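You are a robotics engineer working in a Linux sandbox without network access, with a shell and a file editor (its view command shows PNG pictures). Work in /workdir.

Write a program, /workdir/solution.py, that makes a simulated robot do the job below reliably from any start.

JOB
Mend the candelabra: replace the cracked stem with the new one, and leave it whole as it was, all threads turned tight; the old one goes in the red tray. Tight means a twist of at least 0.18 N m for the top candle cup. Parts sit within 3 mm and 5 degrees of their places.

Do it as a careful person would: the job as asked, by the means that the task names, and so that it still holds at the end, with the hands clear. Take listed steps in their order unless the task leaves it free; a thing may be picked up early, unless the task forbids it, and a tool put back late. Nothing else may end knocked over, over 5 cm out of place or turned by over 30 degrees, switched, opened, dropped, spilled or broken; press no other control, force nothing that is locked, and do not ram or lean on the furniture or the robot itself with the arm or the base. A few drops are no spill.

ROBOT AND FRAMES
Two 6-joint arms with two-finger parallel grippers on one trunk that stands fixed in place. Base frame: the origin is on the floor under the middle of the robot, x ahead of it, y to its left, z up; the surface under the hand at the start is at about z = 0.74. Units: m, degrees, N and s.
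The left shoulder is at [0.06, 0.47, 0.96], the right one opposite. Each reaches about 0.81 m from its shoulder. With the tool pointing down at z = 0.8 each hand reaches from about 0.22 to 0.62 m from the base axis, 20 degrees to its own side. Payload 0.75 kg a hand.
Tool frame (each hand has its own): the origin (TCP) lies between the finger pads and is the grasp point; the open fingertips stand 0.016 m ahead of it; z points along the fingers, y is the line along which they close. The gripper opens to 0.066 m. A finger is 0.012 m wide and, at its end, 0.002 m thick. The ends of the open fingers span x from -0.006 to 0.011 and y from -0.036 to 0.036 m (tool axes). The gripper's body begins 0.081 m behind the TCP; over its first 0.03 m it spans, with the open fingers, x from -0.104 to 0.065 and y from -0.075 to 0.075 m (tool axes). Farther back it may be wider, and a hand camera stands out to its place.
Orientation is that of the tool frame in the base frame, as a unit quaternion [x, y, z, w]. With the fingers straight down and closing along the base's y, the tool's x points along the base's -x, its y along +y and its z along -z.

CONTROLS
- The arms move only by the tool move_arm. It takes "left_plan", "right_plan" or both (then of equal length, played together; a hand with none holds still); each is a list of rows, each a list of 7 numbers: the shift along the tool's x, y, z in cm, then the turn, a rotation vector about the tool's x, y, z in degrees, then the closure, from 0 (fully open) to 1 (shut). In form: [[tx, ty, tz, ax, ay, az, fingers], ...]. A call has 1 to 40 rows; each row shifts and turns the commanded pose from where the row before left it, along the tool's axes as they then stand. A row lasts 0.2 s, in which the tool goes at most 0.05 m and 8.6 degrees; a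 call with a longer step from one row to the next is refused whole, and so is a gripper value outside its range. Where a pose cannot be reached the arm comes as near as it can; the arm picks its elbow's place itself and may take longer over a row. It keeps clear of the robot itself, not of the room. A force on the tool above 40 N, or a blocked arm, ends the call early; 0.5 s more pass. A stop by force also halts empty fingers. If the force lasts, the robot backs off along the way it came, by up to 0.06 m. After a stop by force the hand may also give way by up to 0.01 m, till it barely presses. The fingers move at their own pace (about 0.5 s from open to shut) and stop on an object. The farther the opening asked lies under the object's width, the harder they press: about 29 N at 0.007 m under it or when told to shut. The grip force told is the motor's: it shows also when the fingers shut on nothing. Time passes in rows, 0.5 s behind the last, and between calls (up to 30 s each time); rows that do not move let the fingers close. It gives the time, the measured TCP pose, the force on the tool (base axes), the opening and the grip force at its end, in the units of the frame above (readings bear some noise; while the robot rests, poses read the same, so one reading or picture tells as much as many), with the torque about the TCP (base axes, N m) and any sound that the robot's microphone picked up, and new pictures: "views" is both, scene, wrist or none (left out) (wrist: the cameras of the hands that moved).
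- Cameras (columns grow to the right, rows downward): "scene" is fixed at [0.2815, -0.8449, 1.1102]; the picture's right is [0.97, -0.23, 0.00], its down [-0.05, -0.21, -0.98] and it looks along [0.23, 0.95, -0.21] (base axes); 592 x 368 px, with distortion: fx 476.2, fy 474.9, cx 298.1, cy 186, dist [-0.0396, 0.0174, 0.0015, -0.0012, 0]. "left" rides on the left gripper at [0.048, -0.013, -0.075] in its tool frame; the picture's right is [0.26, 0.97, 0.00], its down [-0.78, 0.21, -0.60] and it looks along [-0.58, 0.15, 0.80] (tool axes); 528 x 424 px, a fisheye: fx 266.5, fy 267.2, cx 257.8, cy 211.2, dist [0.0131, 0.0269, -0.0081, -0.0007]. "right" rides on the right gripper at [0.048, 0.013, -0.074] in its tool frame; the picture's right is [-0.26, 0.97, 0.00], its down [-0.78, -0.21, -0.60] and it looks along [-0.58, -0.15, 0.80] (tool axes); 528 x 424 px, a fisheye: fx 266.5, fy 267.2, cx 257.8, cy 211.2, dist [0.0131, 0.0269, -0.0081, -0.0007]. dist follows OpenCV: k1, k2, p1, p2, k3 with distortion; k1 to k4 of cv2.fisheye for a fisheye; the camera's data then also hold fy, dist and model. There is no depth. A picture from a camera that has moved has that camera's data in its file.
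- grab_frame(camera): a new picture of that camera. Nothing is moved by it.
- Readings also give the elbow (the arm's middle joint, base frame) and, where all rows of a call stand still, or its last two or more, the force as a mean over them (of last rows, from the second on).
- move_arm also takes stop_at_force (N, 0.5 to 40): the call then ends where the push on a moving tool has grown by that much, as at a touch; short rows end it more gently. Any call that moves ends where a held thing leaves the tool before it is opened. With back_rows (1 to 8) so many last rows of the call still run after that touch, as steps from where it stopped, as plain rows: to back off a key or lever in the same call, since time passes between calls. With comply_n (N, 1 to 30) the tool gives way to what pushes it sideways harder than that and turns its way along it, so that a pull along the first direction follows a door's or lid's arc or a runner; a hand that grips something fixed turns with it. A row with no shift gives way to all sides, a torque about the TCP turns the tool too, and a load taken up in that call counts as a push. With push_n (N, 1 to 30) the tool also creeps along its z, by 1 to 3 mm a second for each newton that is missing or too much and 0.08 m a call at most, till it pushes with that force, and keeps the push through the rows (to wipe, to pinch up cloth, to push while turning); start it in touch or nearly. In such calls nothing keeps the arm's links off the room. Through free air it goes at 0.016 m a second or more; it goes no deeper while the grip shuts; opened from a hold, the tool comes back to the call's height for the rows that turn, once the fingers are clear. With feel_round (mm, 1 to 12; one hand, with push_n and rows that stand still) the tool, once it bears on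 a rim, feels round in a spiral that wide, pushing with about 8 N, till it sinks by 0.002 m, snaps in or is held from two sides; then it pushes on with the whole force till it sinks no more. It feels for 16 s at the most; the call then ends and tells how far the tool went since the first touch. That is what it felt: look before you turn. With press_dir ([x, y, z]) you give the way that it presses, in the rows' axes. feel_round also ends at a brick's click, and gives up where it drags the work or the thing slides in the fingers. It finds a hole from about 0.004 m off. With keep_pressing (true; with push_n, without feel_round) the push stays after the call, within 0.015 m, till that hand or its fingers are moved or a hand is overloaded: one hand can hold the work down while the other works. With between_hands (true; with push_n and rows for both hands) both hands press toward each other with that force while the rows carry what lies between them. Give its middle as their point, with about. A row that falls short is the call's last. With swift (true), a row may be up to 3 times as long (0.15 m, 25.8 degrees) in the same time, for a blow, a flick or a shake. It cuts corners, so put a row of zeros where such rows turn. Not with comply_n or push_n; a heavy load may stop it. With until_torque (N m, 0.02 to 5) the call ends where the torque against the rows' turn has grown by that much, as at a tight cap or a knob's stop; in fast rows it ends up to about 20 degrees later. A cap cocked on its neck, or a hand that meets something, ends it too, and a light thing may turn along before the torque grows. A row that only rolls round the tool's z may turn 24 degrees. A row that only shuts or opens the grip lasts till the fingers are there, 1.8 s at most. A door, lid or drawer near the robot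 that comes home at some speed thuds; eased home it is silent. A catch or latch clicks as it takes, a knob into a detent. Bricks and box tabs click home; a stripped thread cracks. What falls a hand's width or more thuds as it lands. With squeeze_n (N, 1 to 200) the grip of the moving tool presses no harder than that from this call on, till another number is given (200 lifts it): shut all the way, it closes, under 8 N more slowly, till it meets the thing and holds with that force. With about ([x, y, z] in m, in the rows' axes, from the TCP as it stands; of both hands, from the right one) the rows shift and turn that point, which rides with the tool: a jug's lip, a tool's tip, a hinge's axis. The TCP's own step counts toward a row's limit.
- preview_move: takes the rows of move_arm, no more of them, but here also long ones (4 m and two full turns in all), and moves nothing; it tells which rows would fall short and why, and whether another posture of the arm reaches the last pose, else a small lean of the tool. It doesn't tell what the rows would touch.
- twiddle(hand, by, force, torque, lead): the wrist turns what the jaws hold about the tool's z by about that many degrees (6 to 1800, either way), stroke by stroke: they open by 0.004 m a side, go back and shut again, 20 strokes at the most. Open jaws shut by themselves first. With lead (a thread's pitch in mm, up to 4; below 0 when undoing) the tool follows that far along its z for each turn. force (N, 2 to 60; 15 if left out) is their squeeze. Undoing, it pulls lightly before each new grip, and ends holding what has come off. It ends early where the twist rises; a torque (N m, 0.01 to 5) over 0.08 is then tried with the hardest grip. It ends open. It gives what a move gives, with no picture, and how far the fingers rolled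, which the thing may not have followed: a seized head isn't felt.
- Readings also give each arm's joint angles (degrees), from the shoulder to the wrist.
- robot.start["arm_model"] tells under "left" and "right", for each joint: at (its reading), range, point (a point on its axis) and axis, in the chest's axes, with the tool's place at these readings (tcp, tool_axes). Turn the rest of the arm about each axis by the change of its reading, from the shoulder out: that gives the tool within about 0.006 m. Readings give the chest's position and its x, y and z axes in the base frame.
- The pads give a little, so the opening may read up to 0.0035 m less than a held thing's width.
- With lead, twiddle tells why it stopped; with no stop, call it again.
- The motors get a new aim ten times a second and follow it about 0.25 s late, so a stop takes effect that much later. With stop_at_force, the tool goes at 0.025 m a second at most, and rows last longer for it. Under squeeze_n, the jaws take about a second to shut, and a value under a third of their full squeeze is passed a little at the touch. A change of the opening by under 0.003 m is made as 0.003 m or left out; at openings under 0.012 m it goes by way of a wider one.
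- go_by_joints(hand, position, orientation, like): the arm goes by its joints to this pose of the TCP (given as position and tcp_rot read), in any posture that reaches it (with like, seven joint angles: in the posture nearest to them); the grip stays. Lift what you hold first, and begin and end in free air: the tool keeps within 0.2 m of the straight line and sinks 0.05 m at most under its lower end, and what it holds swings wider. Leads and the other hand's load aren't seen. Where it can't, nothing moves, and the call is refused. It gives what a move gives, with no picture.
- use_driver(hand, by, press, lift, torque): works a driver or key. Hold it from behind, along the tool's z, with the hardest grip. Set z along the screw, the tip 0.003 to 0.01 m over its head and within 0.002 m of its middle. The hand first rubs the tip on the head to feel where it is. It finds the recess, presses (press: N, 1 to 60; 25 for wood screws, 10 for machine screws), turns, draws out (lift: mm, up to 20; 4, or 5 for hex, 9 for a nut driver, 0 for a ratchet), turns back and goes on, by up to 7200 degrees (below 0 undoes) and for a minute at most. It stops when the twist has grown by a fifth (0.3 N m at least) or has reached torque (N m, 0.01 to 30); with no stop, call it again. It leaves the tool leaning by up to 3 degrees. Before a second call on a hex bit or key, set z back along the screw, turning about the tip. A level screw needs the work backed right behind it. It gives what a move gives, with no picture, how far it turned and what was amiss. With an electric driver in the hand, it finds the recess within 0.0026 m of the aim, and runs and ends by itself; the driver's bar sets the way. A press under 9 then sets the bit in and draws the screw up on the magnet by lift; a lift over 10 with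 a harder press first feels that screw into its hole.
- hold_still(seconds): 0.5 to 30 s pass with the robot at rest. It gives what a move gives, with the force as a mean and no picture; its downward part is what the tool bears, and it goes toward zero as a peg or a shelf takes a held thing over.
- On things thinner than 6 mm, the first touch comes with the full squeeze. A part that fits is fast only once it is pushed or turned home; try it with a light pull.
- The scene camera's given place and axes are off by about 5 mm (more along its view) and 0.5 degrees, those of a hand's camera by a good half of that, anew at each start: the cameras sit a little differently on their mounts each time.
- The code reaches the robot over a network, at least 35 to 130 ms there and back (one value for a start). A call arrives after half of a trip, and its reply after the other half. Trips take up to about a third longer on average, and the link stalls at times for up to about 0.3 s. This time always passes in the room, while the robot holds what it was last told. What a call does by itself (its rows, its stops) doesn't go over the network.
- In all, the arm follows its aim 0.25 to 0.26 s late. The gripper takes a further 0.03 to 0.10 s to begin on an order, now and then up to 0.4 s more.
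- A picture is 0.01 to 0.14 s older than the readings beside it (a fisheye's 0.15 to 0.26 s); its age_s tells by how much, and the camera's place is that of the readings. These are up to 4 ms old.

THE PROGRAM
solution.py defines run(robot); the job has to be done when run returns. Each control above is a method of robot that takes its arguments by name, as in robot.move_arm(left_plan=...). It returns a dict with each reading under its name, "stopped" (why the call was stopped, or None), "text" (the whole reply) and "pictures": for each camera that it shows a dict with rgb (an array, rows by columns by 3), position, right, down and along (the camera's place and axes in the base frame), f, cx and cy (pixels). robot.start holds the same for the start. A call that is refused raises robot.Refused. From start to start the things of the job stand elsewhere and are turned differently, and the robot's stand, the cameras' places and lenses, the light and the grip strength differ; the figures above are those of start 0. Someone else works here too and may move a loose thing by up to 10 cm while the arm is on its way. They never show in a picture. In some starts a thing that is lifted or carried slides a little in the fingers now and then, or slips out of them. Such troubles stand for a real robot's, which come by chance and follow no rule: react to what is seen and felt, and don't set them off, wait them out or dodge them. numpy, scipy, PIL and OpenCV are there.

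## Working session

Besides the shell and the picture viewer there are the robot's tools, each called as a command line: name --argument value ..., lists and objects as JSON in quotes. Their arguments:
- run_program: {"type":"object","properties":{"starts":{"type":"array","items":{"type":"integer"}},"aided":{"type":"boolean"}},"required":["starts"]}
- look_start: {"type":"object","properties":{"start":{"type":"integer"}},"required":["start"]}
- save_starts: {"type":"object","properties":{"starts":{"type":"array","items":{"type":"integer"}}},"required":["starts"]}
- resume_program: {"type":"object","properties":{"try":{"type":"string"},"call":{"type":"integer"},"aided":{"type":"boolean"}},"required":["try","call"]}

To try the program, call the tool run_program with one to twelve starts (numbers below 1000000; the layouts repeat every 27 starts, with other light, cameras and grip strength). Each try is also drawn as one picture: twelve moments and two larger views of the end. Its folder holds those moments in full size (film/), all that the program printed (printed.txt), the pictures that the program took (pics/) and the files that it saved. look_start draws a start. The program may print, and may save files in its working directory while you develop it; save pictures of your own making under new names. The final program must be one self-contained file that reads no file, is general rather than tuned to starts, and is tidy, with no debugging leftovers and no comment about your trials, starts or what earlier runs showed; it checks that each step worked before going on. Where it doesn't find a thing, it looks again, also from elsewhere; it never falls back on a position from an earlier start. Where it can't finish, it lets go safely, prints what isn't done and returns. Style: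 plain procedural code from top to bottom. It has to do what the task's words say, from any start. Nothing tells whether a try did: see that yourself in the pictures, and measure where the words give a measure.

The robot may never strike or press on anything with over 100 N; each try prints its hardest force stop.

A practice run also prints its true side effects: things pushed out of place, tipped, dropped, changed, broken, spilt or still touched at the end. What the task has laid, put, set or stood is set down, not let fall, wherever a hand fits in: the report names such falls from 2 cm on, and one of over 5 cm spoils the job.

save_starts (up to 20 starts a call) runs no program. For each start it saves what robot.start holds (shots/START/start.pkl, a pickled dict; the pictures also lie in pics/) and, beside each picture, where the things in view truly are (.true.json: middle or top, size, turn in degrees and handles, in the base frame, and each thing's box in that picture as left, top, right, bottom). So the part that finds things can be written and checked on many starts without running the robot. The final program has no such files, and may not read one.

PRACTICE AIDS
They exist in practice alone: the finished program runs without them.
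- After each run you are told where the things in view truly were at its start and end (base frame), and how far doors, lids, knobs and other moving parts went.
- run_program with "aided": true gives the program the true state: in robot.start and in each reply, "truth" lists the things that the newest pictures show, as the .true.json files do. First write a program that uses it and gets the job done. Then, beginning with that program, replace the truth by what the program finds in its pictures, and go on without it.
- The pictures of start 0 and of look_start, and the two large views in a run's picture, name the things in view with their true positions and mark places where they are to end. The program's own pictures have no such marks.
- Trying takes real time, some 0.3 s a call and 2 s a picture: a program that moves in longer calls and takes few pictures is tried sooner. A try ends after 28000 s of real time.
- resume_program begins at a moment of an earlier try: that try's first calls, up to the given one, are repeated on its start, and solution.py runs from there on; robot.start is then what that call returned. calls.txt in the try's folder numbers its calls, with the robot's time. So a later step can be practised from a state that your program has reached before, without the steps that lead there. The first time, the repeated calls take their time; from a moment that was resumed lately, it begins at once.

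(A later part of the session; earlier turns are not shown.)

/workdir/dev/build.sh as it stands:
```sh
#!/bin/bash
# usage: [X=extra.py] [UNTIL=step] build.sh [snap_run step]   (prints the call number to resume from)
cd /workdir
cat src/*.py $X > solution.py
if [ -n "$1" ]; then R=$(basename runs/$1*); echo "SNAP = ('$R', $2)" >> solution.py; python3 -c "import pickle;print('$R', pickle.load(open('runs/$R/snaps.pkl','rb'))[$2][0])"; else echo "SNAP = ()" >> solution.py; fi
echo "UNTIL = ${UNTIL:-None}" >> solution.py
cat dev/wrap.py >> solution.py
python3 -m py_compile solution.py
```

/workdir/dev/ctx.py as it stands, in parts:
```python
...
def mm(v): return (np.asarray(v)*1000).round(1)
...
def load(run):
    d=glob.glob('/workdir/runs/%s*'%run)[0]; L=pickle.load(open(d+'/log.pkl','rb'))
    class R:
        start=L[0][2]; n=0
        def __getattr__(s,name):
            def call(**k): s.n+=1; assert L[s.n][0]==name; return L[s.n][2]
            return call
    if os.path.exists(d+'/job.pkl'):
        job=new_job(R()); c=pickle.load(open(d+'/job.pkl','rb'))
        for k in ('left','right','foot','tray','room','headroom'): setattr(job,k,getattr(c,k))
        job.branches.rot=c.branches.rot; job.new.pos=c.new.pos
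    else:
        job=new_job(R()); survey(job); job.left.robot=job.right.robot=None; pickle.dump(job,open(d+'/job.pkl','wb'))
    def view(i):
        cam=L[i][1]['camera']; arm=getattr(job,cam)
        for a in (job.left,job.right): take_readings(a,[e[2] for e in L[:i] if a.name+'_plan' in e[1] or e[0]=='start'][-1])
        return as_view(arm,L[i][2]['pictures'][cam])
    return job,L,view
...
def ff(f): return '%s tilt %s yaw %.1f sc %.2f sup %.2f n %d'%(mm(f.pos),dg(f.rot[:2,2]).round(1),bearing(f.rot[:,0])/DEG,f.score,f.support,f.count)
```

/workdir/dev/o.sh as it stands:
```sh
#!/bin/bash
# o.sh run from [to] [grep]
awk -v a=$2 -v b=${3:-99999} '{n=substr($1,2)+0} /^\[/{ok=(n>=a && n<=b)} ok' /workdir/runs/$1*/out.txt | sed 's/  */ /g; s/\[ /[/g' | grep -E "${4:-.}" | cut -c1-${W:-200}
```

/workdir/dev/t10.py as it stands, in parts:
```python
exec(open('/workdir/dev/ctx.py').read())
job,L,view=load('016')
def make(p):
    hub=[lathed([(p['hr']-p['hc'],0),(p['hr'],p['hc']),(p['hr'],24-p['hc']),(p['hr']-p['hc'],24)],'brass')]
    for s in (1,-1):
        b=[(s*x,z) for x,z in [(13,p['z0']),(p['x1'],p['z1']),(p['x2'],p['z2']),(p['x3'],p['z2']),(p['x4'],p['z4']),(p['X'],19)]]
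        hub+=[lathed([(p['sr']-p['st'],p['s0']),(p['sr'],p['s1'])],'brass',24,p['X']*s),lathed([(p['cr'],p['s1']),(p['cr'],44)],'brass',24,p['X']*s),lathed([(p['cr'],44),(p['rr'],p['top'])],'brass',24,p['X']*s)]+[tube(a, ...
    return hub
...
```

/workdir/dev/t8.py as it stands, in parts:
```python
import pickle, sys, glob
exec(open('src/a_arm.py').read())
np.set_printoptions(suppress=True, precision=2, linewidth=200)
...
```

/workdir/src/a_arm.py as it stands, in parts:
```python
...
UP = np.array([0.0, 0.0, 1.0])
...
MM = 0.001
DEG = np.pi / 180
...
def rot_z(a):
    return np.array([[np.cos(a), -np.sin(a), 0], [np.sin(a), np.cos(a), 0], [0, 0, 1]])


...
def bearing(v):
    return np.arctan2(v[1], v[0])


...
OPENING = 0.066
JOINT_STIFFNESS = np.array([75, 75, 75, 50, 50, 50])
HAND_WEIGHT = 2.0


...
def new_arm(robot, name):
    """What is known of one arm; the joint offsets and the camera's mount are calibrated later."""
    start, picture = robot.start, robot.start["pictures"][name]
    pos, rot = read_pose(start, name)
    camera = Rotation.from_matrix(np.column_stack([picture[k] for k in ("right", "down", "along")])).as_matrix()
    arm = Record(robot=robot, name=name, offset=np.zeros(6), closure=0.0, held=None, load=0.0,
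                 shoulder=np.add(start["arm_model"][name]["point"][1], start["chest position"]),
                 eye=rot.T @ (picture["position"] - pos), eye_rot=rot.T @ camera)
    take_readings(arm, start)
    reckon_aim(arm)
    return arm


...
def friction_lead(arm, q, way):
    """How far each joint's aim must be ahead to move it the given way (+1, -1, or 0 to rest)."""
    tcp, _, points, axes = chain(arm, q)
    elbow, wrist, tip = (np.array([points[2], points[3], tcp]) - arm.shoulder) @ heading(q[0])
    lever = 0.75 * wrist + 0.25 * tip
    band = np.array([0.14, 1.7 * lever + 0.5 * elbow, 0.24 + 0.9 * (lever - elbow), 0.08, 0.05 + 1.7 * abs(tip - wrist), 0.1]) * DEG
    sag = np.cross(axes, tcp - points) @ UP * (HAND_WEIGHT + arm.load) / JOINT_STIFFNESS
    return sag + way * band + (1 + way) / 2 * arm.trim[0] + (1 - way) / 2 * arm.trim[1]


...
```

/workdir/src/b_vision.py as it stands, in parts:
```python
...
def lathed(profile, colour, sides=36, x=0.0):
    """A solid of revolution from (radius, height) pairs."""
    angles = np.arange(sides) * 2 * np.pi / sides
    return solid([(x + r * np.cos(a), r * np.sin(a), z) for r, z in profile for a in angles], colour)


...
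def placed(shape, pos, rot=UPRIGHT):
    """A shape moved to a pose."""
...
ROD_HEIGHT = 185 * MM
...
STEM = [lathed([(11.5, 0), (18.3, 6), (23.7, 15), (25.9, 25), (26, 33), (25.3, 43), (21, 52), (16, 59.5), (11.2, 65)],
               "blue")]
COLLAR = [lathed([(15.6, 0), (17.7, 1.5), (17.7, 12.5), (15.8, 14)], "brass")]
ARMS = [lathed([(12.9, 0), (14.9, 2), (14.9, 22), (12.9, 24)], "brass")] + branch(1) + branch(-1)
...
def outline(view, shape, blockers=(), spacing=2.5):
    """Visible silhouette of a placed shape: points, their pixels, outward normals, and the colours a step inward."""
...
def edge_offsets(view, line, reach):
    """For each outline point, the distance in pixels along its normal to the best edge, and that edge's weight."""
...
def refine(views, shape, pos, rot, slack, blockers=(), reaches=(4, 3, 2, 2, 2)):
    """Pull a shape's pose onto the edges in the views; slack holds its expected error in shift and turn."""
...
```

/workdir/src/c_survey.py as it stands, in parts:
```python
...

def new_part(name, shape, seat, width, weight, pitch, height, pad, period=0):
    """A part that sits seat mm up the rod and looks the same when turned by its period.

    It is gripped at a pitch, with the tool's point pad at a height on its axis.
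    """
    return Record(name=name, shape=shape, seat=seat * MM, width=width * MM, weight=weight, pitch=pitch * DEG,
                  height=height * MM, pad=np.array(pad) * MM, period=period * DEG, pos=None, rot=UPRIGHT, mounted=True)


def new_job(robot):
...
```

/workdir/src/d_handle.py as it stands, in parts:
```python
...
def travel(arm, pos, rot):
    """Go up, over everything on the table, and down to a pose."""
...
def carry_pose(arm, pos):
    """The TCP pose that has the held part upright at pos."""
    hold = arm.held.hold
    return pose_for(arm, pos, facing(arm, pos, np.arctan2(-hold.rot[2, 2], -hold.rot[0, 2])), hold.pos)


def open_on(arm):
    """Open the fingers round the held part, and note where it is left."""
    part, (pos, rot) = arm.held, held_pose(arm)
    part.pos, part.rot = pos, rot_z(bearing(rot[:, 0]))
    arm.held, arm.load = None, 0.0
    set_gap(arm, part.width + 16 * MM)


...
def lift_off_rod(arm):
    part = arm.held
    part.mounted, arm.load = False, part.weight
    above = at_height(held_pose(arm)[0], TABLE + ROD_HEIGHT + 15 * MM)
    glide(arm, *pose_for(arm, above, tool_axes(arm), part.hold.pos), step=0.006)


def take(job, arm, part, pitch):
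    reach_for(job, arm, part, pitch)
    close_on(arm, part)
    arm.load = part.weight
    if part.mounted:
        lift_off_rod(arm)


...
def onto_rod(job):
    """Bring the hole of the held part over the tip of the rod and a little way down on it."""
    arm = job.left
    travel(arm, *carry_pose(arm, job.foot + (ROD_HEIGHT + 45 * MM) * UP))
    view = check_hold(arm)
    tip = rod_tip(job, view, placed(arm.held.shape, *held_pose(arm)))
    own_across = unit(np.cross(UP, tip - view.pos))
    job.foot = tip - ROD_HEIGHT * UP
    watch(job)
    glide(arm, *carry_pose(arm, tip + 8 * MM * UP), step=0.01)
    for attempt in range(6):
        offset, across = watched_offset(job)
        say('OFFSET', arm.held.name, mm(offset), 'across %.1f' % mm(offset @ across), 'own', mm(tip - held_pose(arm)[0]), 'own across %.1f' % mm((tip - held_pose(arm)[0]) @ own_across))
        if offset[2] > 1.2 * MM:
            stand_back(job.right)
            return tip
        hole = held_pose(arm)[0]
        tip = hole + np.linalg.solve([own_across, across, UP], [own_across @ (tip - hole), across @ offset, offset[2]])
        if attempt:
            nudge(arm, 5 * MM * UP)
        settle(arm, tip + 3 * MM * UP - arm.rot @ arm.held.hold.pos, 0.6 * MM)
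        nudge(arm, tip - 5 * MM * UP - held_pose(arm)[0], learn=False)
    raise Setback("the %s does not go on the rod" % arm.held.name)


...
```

resume_program --try "016_start29" --call 176 --aided true

```text
start 29: the program ran to its end; ended at 450 s after 69 calls; force stops 0; side effects: candle body is still touched; picture: runs/017_start29/film.png
truly, at the start (base frame, m): candelabra foot middle [0.449, 0.038, 0.833], turned -14.0 degrees; new stem middle [0.484, 0.286, 0.773], turned -74.0 degrees; brass collar middle [0.449, 0.038, 0.84], turned -14.0 degrees; brass arm piece middle [0.449, 0.038, 0.87], turned -14.0 degrees; white china ball middle [0.449, 0.038, 0.887], turned -14.0 degrees; brass drip pan middle [0.449, 0.038, 0.909], turned -14.0 degrees; top candle cup middle [0.449, 0.038, 0.933], turned -14.0 degrees; cracked stem middle [0.449, 0.038, 0.8], turned -14.0 degrees; scrap tray top [0.521, -0.115, 0.744], turned -91.0 degrees; red tray middle [0.521, -0.115, 0.754], turned -91.0 degrees; cedar block middle [0.295, -0.385, 0.779], turned -73.0 degrees; brush middle [0.37, -0.385, 0.784], turned -88.0 degrees; folded grey shorts middle [0.336, -0.382, 0.763], turned -89.0 degrees; folded black shorts middle [0.323, -0.392, 0.747], turned -91.0 degrees
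truly, at the end (base frame, m): candelabra foot middle [0.453, 0.031, 0.833], turned -2.0 degrees; new stem middle [0.454, 0.029, 1.006], turned -97.0 degrees; brass collar middle [0.377, 0.255, 0.747], turned 11.0 degrees; brass arm piece middle [0.542, 0.152, 0.763], turned -36.0 degrees; white china ball middle [0.299, 0.292, 0.756], turned 9.0 degrees; brass drip pan middle [0.366, 0.359, 0.746], turned 26.0 degrees; top candle cup middle [0.281, 0.211, 0.758], turned -157.0 degrees; cracked stem middle [0.524, -0.117, 0.776], turned -37.0 degrees; scrap tray top [0.521, -0.115, 0.744], turned -91.0 degrees; brush middle [0.37, -0.385, 0.784], turned -88.0 degrees; red tray middle [0.521, -0.115, 0.754], turned -91.0 degrees; cedar block middle [0.295, -0.385, 0.779], turned -73.0 degrees; folded grey shorts middle [0.336, -0.382, 0.763], turned -89.0 degrees; green t-shirt middle [0.57, -0.351, 0.776], its own corners (two of the hem, then the upper outer ends) [[0.491, -0.355, 0.745], [0.563, -0.347, 0.745], [0.619, -0.449, 0.745], [0.515, -0.274, 0.745]], the middle of its top edge [0.654, -0.374, 0.749], 21% lying open; folded black shorts middle [0.323, -0.392, 0.747], turned -91.0 degrees; white tray middle [0.567, -0.36, 0.765], turned -90.0 degrees
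    return _persist(job, step, *a)
  File "solution.py", line 1214, in persist
    step(job, part)
    ~~~~^^^^^^^^^^^
  File "solution.py", line 1205, in mount
    slide_home(job, onto_rod(job))
                    ~~~~~~~~^^^^^
  File "solution.py", line 1076, in onto_rod
    tip = rod_tip(job, view, placed(arm.held.shape, *held_pose(arm)))
  File "solution.py", line 1050, in rod_tip
    raise Setback("the candelabra is not where it was")
<run_path>.Setback: the candelabra is not where it was
 real 200 s cpu 3
```

```bash
cd /workdir; W=130 dev/o.sh 017 0 | sed 's/ q \[[^]]*\]//; s/ gap [0-9.]*$//' | grep -v 'gap [lr] [1-9]'; head -3 runs/017*/calls.txt | cut -c1-150; tail -2 runs/017*/calls.txt | cut -c1-150; python3 dev/fits.py 017 3 0.7 -6 -5 -4 -3 -2 -1
```

```text
[0 0s] STEP 6 call 176 discard ['cracked stem']
[1 322s] mv l 6 [350.9 269.7 997.8] err [-2.8 1.6 -2.2] F [-1.1 0.1 -1.6]
[2 326s] mv l 10 [407.7 74.6 1003.2] err [0.6 -0.6 3.2] F [-0.6 0.5 -0.8]
[3 330s] mv l 9 [409. 76.4 831.1] err [2. 1.2 0.4] F [-0.6 0.8 0. ]
[4 330s] fit#0 l blue1 [444.8 32.6 766.5] tilt [-0.4 0.7] yaw -0 sc 0.59 sup 0.77 n 119
[5 331s] mv l 3 [421.8 60.3 819.2] err [0.7 0.7 -1.3] F [0.9 0.6 -0.3]
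[6 333s] mv l 5 [441.4 35.8 803.5] err [-0.7 0.1 -2.3] F [0.5 -0.1 -0.6]
[7 333s] fit#1 l blue1 [445.3 32.2 767.5] tilt [0.3 0. ] yaw 4 sc 0.48 sup 0.63 n 204
[8 335s] mv l 1 [443.9 34.8 806.7] err [0.3 -0.2 0.2] F [0.6 -0.9 -0.5]
[9 336s] gap l 0 -> 49.8 [443.7 34.6 806.7]
[10 344s] mv l 29 [445. 33.5 985.9] err [1.1 -1.1 6.7] F [0.9 -1.5 -1.5]
[11 345s] mv l 1 [445.1 33.1 1003.5] err [0.2 -0.4 3.5] F [0.2 -0.6 -2.7]
[12 348s] mv l 5 [312.3 -62.9 1004.8] err [-1.5 -0.4 4.8] F [-0.2 -0.1 -1.1]
[13 351s] mv l 8 [314.5 -63. 852.1] err [0.7 -0.5 2.9] F [-0.2 -0.2 -0.7]
[14 351s] TRUTH foot 453 31 833 y-2 t0; stem 323 -68 845 y-18 t0
[14 351s] fit#2 l blue1 [314.4 -64.7 812.1] tilt [1.7 -0.8] yaw -6 sc 0.52 sup 0.69 n 200
[14 351s] HOLD [35.9 -0.8 17.7] pitch 22.7 side 1.1
[15 353s] mv l 5 [315.6 -60.8 789.4] err [0.9 1.6 -0.6] F [-0.6 0.2 -1.9]
[16 355s] mv l 4 [314.7 -62.6 779.8] err [0. -0.2 1.8] F [-0.3 1.1 1. ]
[18 358s] mv l 4 [296.8 -23.6 791.5] err [-0.2 1.4 -5.6] F [0.1 0.1 -1.7]
[19 360s] mv l 6 [297.3 -21.5 996.9] err [0.5 2.1 -3.1] F [0.4 0.3 0.9]
[20 364s] mv l 14 [418. 438.9 1042. ] err [-0.5 0.3 2. ] F [1.3 -0.4 1.2]
[21 367s] mv r 7 [292. -103. 1001.1] err [0.3 -0.6 1.1] F [0.2 0.3 -0.7]
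[22 370s] mv r 9 [291. -102.8 821.2] err [-0.7 -0.4 -0.7] F [-0.4 -1. -0. ]
[23 370s] TRUTH stem 324 -69 773 y-18 t0
[23 370s] fit#3 r blue1 [317.8 -68.8 740.1] tilt [-0.1 -0.2] yaw -7 sc 0.64 sup 0.68 n 132
[24 372s] mv r 3 [303. -92.3 803.9] err [-0.3 -0.9 -1.2] F [-0.4 -0.7 -1.3]
[25 374s] mv r 5 [316.9 -71.5 779.6] err [0.2 -0.9 -0.9] F [-0.4 -0.7 0.2]
[26 374s] fit#4 r blue1 [315.7 -70.3 740.5] tilt [-0.3 -0.3] yaw -6 sc 0.61 sup 0.65 n 208
[27 375s] mv r 1 [316.2 -70.3 781.4] err [1.3 0.5 0.6] F [0.6 1.8 -0.2]
[28 376s] mv r 1 [314.1 -70.3 780.4] err [0.3 1.8 1.3] F [-0.2 0.8 0.4]
[29 377s] mv r 1 [313.6 -72.7 778.6] err [-0.8 -0.5 -0.7] F [0.1 -1.1 -1.1]
[30 379s] gap r 0 -> 49.8 [313.3 -72.2 778.6]
[31 382s] mv r 7 [314. -69.8 1006. ] err [0.7 2.4 6. ] F [0.7 0.4 -0.9]
[32 384s] mv r 6 [511.5 -116.6 1003.8] err [1.3 -1. 3.8] F [-1. -0.3 -2.8]
[33 387s] mv r 8 [511. -114.6 853.7] err [0.8 1.1 1.6] F [0.2 0.2 -1.9]
[34 387s] TRUTH stem 522 -114 850 y-37 t1
[34 387s] fit#5 r blue1 [514.1 -112. 815.7] tilt [-1.9 -1.3] yaw -27 sc 0.72 sup 0.68 n 184
[34 387s] HOLD [24.1 0.1 29.7] pitch 47.2 side 0.1
[35 390s] mv r 5 [510.6 -114.9 792. ] err [-0.1 0.6 -0.2] F [-0.2 0.2 -2. ]
[36 393s] mv r 4 [513.5 -117.1 781.5] err [2.8 -1.7 1.3] F [-0.2 0.3 -0.9]
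[38 397s] mv r 4 [487.4 -136.6 810.9] err [-0.8 -1.9 -3.4] F [1.6 0.8 -0.2]
[39 397s] TRUTH stem 524 -117 776 y-37 t0
[40 400s] mv r 6 [486.9 -137.4 998.3] err [-0.5 -0.8 -1.7] F [0.2 -0.4 0.1]
[41 402s] mv r 5 [411. -282.7 1060. ] err [-2.1 -0.5 0. ] F [0.1 -0.6 -1. ]
[41 402s] STEP 7 call 217 mount ['new stem']
[42 404s] mv l 5 [461.6 296.1 995.7] err [-2.9 0.3 -4.3] F [-0.9 0.5 -2. ]
[43 406s] mv l 8 [463.3 297.8 833. ] err [-1.2 2.1 -3.8] F [-0.8 1.2 -0.6]
[44 406s] fit#6 l blue1 [477.6 286.9 740.1] tilt [-1. 0.2] yaw 1 sc 0.75 sup 0.88 n 125
[45 408s] mv l 3 [469.2 291.4 814.3] err [0.6 0.5 0.2] F [-1.8 0.4 0.1]
[46 410s] mv l 5 [479.6 287.1 780.2] err [1.1 0.6 -0.5] F [0. 0.3 0. ]
[47 410s] fit#7 l blue1 [476.1 286.3 739.9] tilt [-0.7 -0. ] yaw 3 sc 0.72 sup 0.77 n 199
[48 411s] mv l 1 [478.1 285.2 779.6] err [0.8 0.4 -0.1] F [1.7 -0.9 0.7]
[49 412s] gap l 0 -> 50.4 [476.9 284.7 779.6]
[50 415s] mv l 7 [478.4 283.1 1002.2] err [1.4 -1.6 2.2] F [3.4 -0.7 -0.9]
[51 418s] mv l 12 [313.5 -66.6 1003.4] err [-2.1 -0.2 3.4] F [-1.4 1.3 -1.8]
[52 421s] mv l 8 [315.6 -66.4 852.2] err [-0. -0.1 2.5] F [-0.3 0.3 -1. ]
[53 421s] TRUTH new 323 -67 844 y-114 t0
[53 421s] fit#8 l blue1 [314.8 -65.3 812.6] tilt [-0.5 1.4] yaw -40 sc 0.55 sup 0.82 n 185
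[53 421s] HOLD [13.6 -0.2 37.3] pitch 73.6 side 0.0
[54 423s] mv l 5 [316.3 -66.9 788.6] err [0. 0.2 -1. ] F [0.8 0.5 -2.1]
[55 425s] mv l 4 [317.3 -68.3 781. ] err [1.1 -1.1 3.4] F [-0.5 0. 0.2]
[57 428s] mv l 4 [310.3 -55.3 818.3] err [-1.3 1.3 -5.8] F [0.7 -1.6 -1.3]
[58 430s] mv l 6 [311. -54.5 997.7] err [0.7 0.8 -2.3] F [-1.4 4.8 -2.6]
[59 434s] mv l 13 [291.7 -15.2 1003.4] err [0.4 -0.9 3.4] F [1.1 -1.7 -0.4]
[60 438s] mv l 10 [289.9 -13.1 804. ] err [-1.4 1.2 -1.5] F [-0.9 0.7 -0.7]
[61 438s] TRUTH new 324 -68 773 y-113 t0
[61 438s] fit#9 l blue1 [316.6 -65.1 739.1] tilt [-0.4 0.4] yaw -39 sc 0.48 sup 0.79 n 134
[62 439s] mv l 3 [301.5 -30.6 791.3] err [0.5 2.1 -1.9] F [-0.3 0.6 -1.2]
[63 441s] mv l 5 [315.1 -60.2 776.9] err [0.4 1.1 -1.5] F [0.1 0.5 -0.6]
[64 441s] fit#10 l blue1 [316.6 -65.9 739.6] tilt [0.6 0. ] yaw -41 sc 0.47 sup 0.54 n 204
[65 443s] mv l 1 [316.1 -62.5 777.9] err [0.2 0.2 -0.7] F [-0.4 0.1 -1.2]
[66 444s] gap l 0 -> 49.8 [316. -63.2 778.8]
[67 447s] mv l 7 [316.3 -64.9 1007.9] err [0.3 -1.7 7.9] F [0.4 -0.4 -1.7]
[68 450s] mv l 5 [445.3 32.9 1011.2] err [1.9 -1.4 3.5] F [2.1 -1.8 -1.8]
[69 450s] TRUTH new 454 29 1006 y-97 t1
[69 450s] fit#11 l blue1 [446.4 31.1 972.7] tilt [0.9 0.2] yaw -19 sc 0.57 sup 0.71 n 198
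[69 450s] HOLD [34.3 -0.3 17.7] pitch 23.6 side 0.6
[69 450s] fit#12 l brass4 [445.3 32.2 738.5] tilt [0. 0.] yaw 0 sc 0.00 sup 0.00 n 0
1 3.4 s move_arm
2 3.4 s grab_frame
3 6.0 s move_arm
244 450.1 s move_arm
245 450.1 s grab_frame
```

View /workdir/dev/m.png

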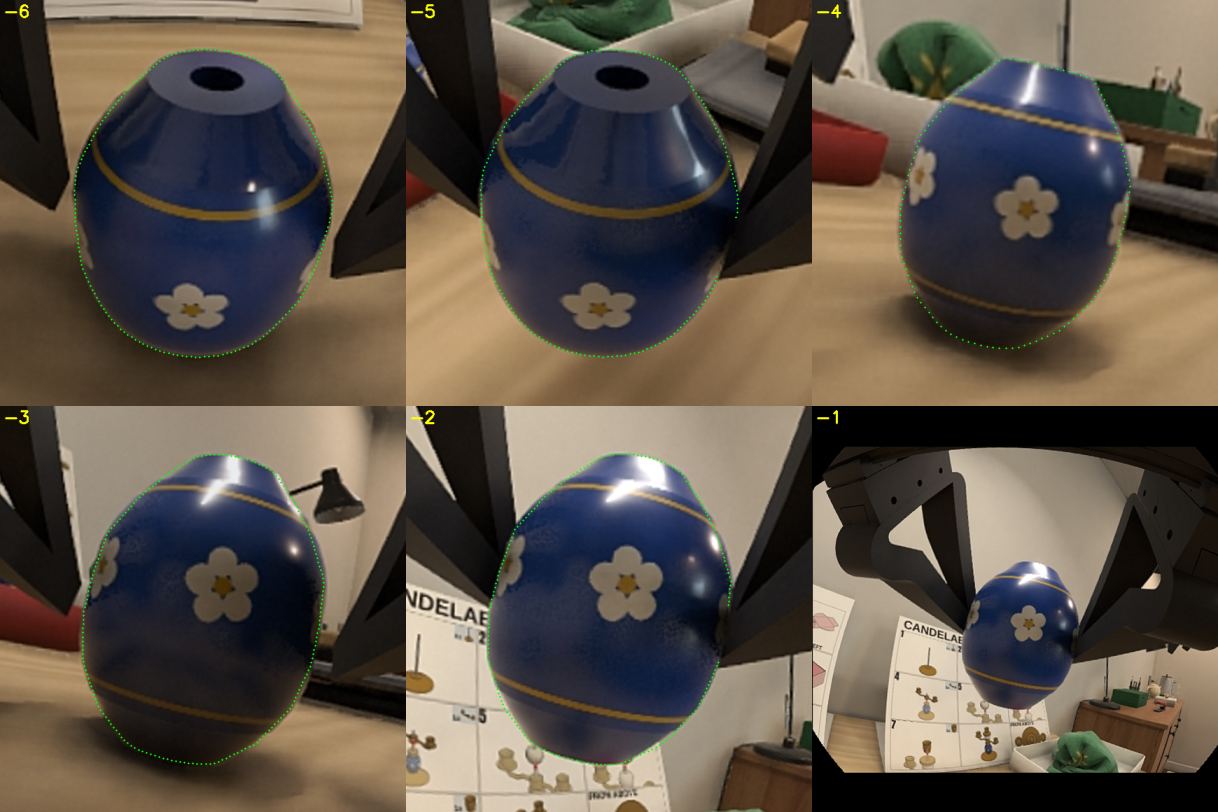

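```bash
cd /workdir && python3 - <<'E'
p='dev/ctx.py'; s=open(p).read()
s=s.replace("""    if os.path.exists(d+'/job.pkl'):
        job=new_job(R()); c=pickle.load(open(d+'/job.pkl','rb'))""","""    S=pickle.load(open(d+'/snaps.pkl','rb')) if os.path.exists(d+'/snaps.pkl') else {}
    S.pop(0,None)
    if os.path.exists(d+'/job.pkl') or S:
        job=new_job(R()); c=pickle.load(open(d+'/job.pkl','rb')) if os.path.exists(d+'/job.pkl') else pickle.loads(S[min(S)][1])""")
s+='''
import re
def logged(run,tag):
    out=[]
    for l in open(glob.glob('/workdir/runs/%s*/out.txt'%run)[0]):
        m=re.match(r'\\[(\\d+) .*fit#\\d+ \\w (\\w+) \\[([^]]*)\\].*yaw (\\S+) sc (\\S+)',l)
        if m and m[2]==tag: out.append((int(m[1]),np.array(m[3].split(),float)*MM,float(m[4])*DEG,float(m[5])))
    return out
'''
open(p,'w').write(s)
E
cat > dev/t11.py <<'E'
exec(open('/workdir/dev/ctx.py').read())
def tune(items,make,p,free):
    V=[v for v,_,_ in items]; F=[refine([v],make(p),pos,rot_z(y),[3*MM]*3+[1*DEG,1*DEG,5*DEG]) for v,pos,y in items]
    def cost(p):
        sh=make(p); c=0
        for v,f in zip(V,F):
            o,w=edge_offsets(v,outline(v,placed(sh,f.pos,f.rot)),3); c+=np.mean(w*np.exp(-o**2/1))
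        return c/len(V)
    print('start',cost(p)); F0=F
    for step in (.4,.3,.2,.15,.1):
        best=cost(p)
        for k in free:
            for s in (1,-1):
                for _ in range(4):
                    q=p.copy(); q[k]+=s*step; c=cost(q)
                    if c>best+3e-4: p,best=q,c
                    else: break
        F=[refine([v],make(p),f.pos,rot_z(bearing(f.rot[:,0])),[1*MM]*3+[.5*DEG,.5*DEG,5*DEG]) for v,f in zip(V,F)]
    print(round(best,3),p.round(1).tolist())
    for f,g in zip(F,F0): print(ff(f),mm(f.pos-g.pos))
it=[]
for run,lo in (('016',170),('017',0)):
    job,L,view=load(run); it+=[(view(i),pos,y) for i,pos,y,sc in logged(run,'blue1') if i>lo]
Z=[0,6,12,18,24,30,36,42,47,52,58,65]
tune(it,lambda p:[lathed(list(zip(p,Z)),'blue')],np.array([11.8,18.3,22.2,24.5,25.7,26,25.9,25.2,23.5,20.8,16.5,11.3]),[0,1,2,3,4,6,7,8,9,10,11])
E
time python3 dev/t11.py
```

```text
start 0.5942833868779841
0.782 [11.8, 17.4, 22.2, 24.9, 26.1, 26.0, 26.2, 25.9, 24.4, 21.9, 16.5, 11.3]
[445.4  32.5 766.2] tilt [0.1 0. ] yaw -2.3 sc 0.55 sup 0.90 n 135 [ 0.4 -0.2 -0.1]
[445.3  32.5 766.6] tilt [ 0.3 -0. ] yaw 1.5 sc 0.49 sup 0.93 n 205 [ 0.4 -0.3 -0.1]
[445.2  32.4 766.4] tilt [0.  0.2] yaw 1.0 sc 0.56 sup 0.90 n 136 [ 0.4 -0.1 -0.1]
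[445.5  32.1 767.4] tilt [0.3 0.1] yaw 1.3 sc 0.48 sup 0.93 n 205 [ 0.  -0.1 -0.1]
[315.1 -65.5 812. ] tilt [0.6 0. ] yaw -2.2 sc 0.55 sup 0.87 n 193 [ 0.4 -0.6 -0.2]
[315.7 -70.4 740.5] tilt [ 0.2 -0.1] yaw -1.9 sc 0.64 sup 0.93 n 134 [-1.8 -1.   0.2]
[315.4 -70.4 740.4] tilt [ 0.1 -0.1] yaw -3.5 sc 0.63 sup 0.88 n 210 [-0.1 -0.1 -0.2]
[ 513.5 -112.2  815.5] tilt [-0.2 -0.5] yaw -27.1 sc 0.73 sup 0.88 n 183 [-0.2 -0.3 -0. ]
[477.6 286.7 739. ] tilt [-0.  0.] yaw -1.7 sc 0.75 sup 0.86 n 125 [ 0.4 -0.3 -1.8]
[476.1 286.3 739.4] tilt [ 0.2 -0.1] yaw 2.2 sc 0.74 sup 0.87 n 200 [ 0.1 -0.  -0.4]
[314.7 -65.  812.2] tilt [-0.   0.1] yaw -37.9 sc 0.58 sup 0.93 n 184 [ 0.1 -0.1 -0.6]
[316.9 -65.5 739. ] tilt [-0.2 -0.1] yaw -37.0 sc 0.49 sup 0.85 n 134 [ 0.4 -0.5 -0.2]
[316.5 -65.6 739.3] tilt [0.1 0.1] yaw -42.8 sc 0.47 sup 0.80 n 206 [-0.3 -0.1 -0.1]
[447.1  30.6 972.7] tilt [0.2 0.4] yaw -11.3 sc 0.60 sup 0.96 n 198 [ 0.3 -0.  -0. ]
real	0m5.853s
user	0m5.804s
sys	0m0.137s
```

```bash
cd /workdir && python3 - <<'E'
import re
p='src/b_vision.py'; s=open(p).read()
a=s.index("STEM = "); b=s.index("COLLAR = ")
s=s[:a]+'''STEM = [lathed([(11.6, 0), (22.1, 12), (24.8, 18), (26.1, 25), (26.1, 40), (24.5, 47), (21.9, 52), (11.3, 65)], "blue")]
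'''+s[b:]
open(p,'w').write(s)
p='src/a_arm.py'; s=open(p).read()
s=s.replace("JOINT_STIFFNESS = np.array([75, 75, 75, 50, 50, 50])\nHAND_WEIGHT = 2.0\n","SAG = 1.55 * DEG  # of a joint, for each metre of lever\n")
s=s.replace("@ UP * (HAND_WEIGHT + arm.load) / JOINT_STIFFNESS","@ UP * SAG").replace(" load=0.0,","")
open(p,'w').write(s)
p='src/c_survey.py'; s=open(p).read()
s=s.replace("width, weight, pitch","width, pitch").replace(" weight=weight,","")
s=re.sub(r'(new_part\("[a-z ]+", [A-Z]+, \d+, [\d.]+), [\d.]+,',r'\1,',s).replace("28, 52, 25, 34","28, 51, 25, 33")
open(p,'w').write(s)
p='src/d_handle.py'; s=open(p).read()
s=s.replace("arm.held, arm.load = None, 0.0","arm.held = None").replace("part.mounted, arm.load = False, part.weight","part.mounted = False").replace("    arm.load = part.weight\n","")
s=s.replace("    travel(arm, *carry_pose(arm, job.foot + (ROD_HEIGHT + 45 * MM) * UP))","    hover = 13 * MM if arm.held.shape is STEM else 40 * MM\n    travel(arm, *carry_pose(arm, job.foot + (ROD_HEIGHT + hover) * UP))")
open(p,'w').write(s)
E
grep -n "new_part(" src/c_survey.py; grep -n "load\b\|weight" src/[acde]*.py; dev/build.sh 017 7
```

```text
106:def new_part(name, shape, seat, width, pitch, height, pad, period=0):
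117:                 old=new_part("cracked stem", STEM, 28, 51, 25, 33, (3, 0, 5)),
118:                 new=new_part("new stem", STEM, 28, 51, 25, 33, (3, 0, 5)),
119:                 collar=new_part("collar", COLLAR, 93, 35.4, 72, 6, (3, 0, 13)),
120:                 branches=new_part("arm piece", ARMS, 107, 29.6, 74, 11, (3, 0, 10), 180),
121:                 ball=new_part("ball", BALL, 131, 39.8, 72, 16, (3, 0, 6)),
122:                 pan=new_part("drip pan", PAN, 163, 54.5, 72, 6, (3, 0, 13), 30),
123:                 cup=new_part("candle cup", CUP, 175, 28.5, 72, 16, (1.5, 0, 8)))
src/a_arm.py:96:    weight = np.array([1, 1, 1, 0.12, 0.12, 0.12])
src/a_arm.py:99:        slope = np.hstack([np.cross(axes, tcp - points), axes]) * weight
src/a_arm.py:100:        miss = np.r_[pos - tcp, turn_of(rot @ axes_now.T)] * weight
017_start29 217
```

resume_program --try "017_start29" --call 217 --aided true

```text
start 29: the program ran to its end; ended at 668 s after 159 calls; force stops 0; side effects: none; picture: runs/018_start29/film.png
truly, at the start (base frame, m): candelabra foot middle [0.449, 0.038, 0.833], turned -14.0 degrees; new stem middle [0.484, 0.286, 0.773], turned -74.0 degrees; brass collar middle [0.449, 0.038, 0.84], turned -14.0 degrees; brass arm piece middle [0.449, 0.038, 0.87], turned -14.0 degrees; white china ball middle [0.449, 0.038, 0.887], turned -14.0 degrees; brass drip pan middle [0.449, 0.038, 0.909], turned -14.0 degrees; top candle cup middle [0.449, 0.038, 0.933], turned -14.0 degrees; cracked stem middle [0.449, 0.038, 0.8], turned -14.0 degrees; scrap tray top [0.521, -0.115, 0.744], turned -91.0 degrees; red tray middle [0.521, -0.115, 0.754], turned -91.0 degrees; cedar block middle [0.295, -0.385, 0.779], turned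 -73.0 degrees; brush middle [0.37, -0.385, 0.784], turned -88.0 degrees; folded grey shorts middle [0.336, -0.382, 0.763], turned -89.0 degrees; folded black shorts middle [0.323, -0.392, 0.747], turned -91.0 degrees
truly, at the end (base frame, m): candelabra foot middle [0.453, 0.031, 0.833], turned -2.0 degrees; new stem middle [0.454, 0.031, 0.8], turned -95.0 degrees; brass collar middle [0.453, 0.032, 0.84], turned -2.0 degrees; brass arm piece middle [0.453, 0.031, 0.87], turned 0.0 degrees; white china ball middle [0.453, 0.032, 0.887], turned -2.0 degrees; brass drip pan middle [0.365, 0.36, 0.746], turned 25.0 degrees; top candle cup middle [0.281, 0.211, 0.758], turned -157.0 degrees; cracked stem middle [0.524, -0.117, 0.776], turned -37.0 degrees; scrap tray top [0.521, -0.115, 0.744], turned -91.0 degrees; cedar ring middle [0.335, 0.555, 0.79], turned -81.0 degrees; folded orange t-shirt middle [0.336, 0.56, 0.771], turned -89.0 degrees; folded red t-shirt middle [0.335, 0.552, 0.75], turned -91.0 degrees; blue shorts middle [0.571, 0.53, 0.775], its own corners (two of the hem, then the upper outer ends) [[0.522, 0.546, 0.745], [0.564, 0.43, 0.745], [0.605, 0.478, 0.745], [0.602, 0.523, 0.745]], the middle of its top edge [0.665, 0.559, 0.749], 26% lying open; tub middle [0.567, 0.53, 0.777], turned -90.0 degrees; brush middle [0.37, -0.385, 0.784], turned -88.0 degrees; folded grey shorts middle [0.336, -0.382, 0.763], turned -89.0 degrees
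line 1270, in f
    r = orig(*a, **k); fn(r, *a, **k); return r
  File "solution.py", line 225, in follow
    send(arm, aims)
    ~~~~^^^^^^^^^^^
  File "solution.py", line 1270, in f
    r = orig(*a, **k); fn(r, *a, **k); return r
  File "solution.py", line 199, in send
    raise Setback("the %s arm was stopped: %s" % (arm.name, reply["stopped"]))
<run_path>.Setback: the left arm was stopped: stopped in row 4 (left hand): the held thing left the tool; the commanded pose is now the measured one
 real 412 s cpu 14
```

```bash
cd /workdir; ls; ls runs | tail -5; wc -l src/*.py dev/*.py
```

```text
__pycache__
dev
pics
runs
shots
solution.py
src
start0
014_start29
015_start29
016_start29
017_start29
018_start29
   278 src/a_arm.py
   375 src/b_vision.py
   222 src/c_survey.py
   282 src/d_handle.py
    70 src/e_job.py
    80 dev/ba.py
    29 dev/ba2.py
    43 dev/ctx.py
    28 dev/e1.py
    28 dev/e2.py
    22 dev/e3.py
    29 dev/e4.py
    22 dev/e5.py
     6 dev/e6.py
    34 dev/e7.py
    20 dev/fing.py
    39 dev/fing2.py
    23 dev/fits.py
    20 dev/fric.py
    19 dev/kin.py
    60 dev/lib0.py
    57 dev/lib1.py
    23 dev/m1.py
    16 dev/mont.py
     7 dev/offline.py
    23 dev/prof.py
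    57 dev/prof2.py
    21 dev/s1.py
    14 dev/t1.py
    36 dev/t10.py
    25 dev/t11.py
    28 dev/t2.py
    12 dev/t3.py
    11 dev/t4.py
    27 dev/t5.py
    29 dev/t6.py
    14 dev/t7.py
    32 dev/t8.py
    11 dev/t9.py
    71 dev/vis0.py
    88 dev/wrap.py
  2331 total
```

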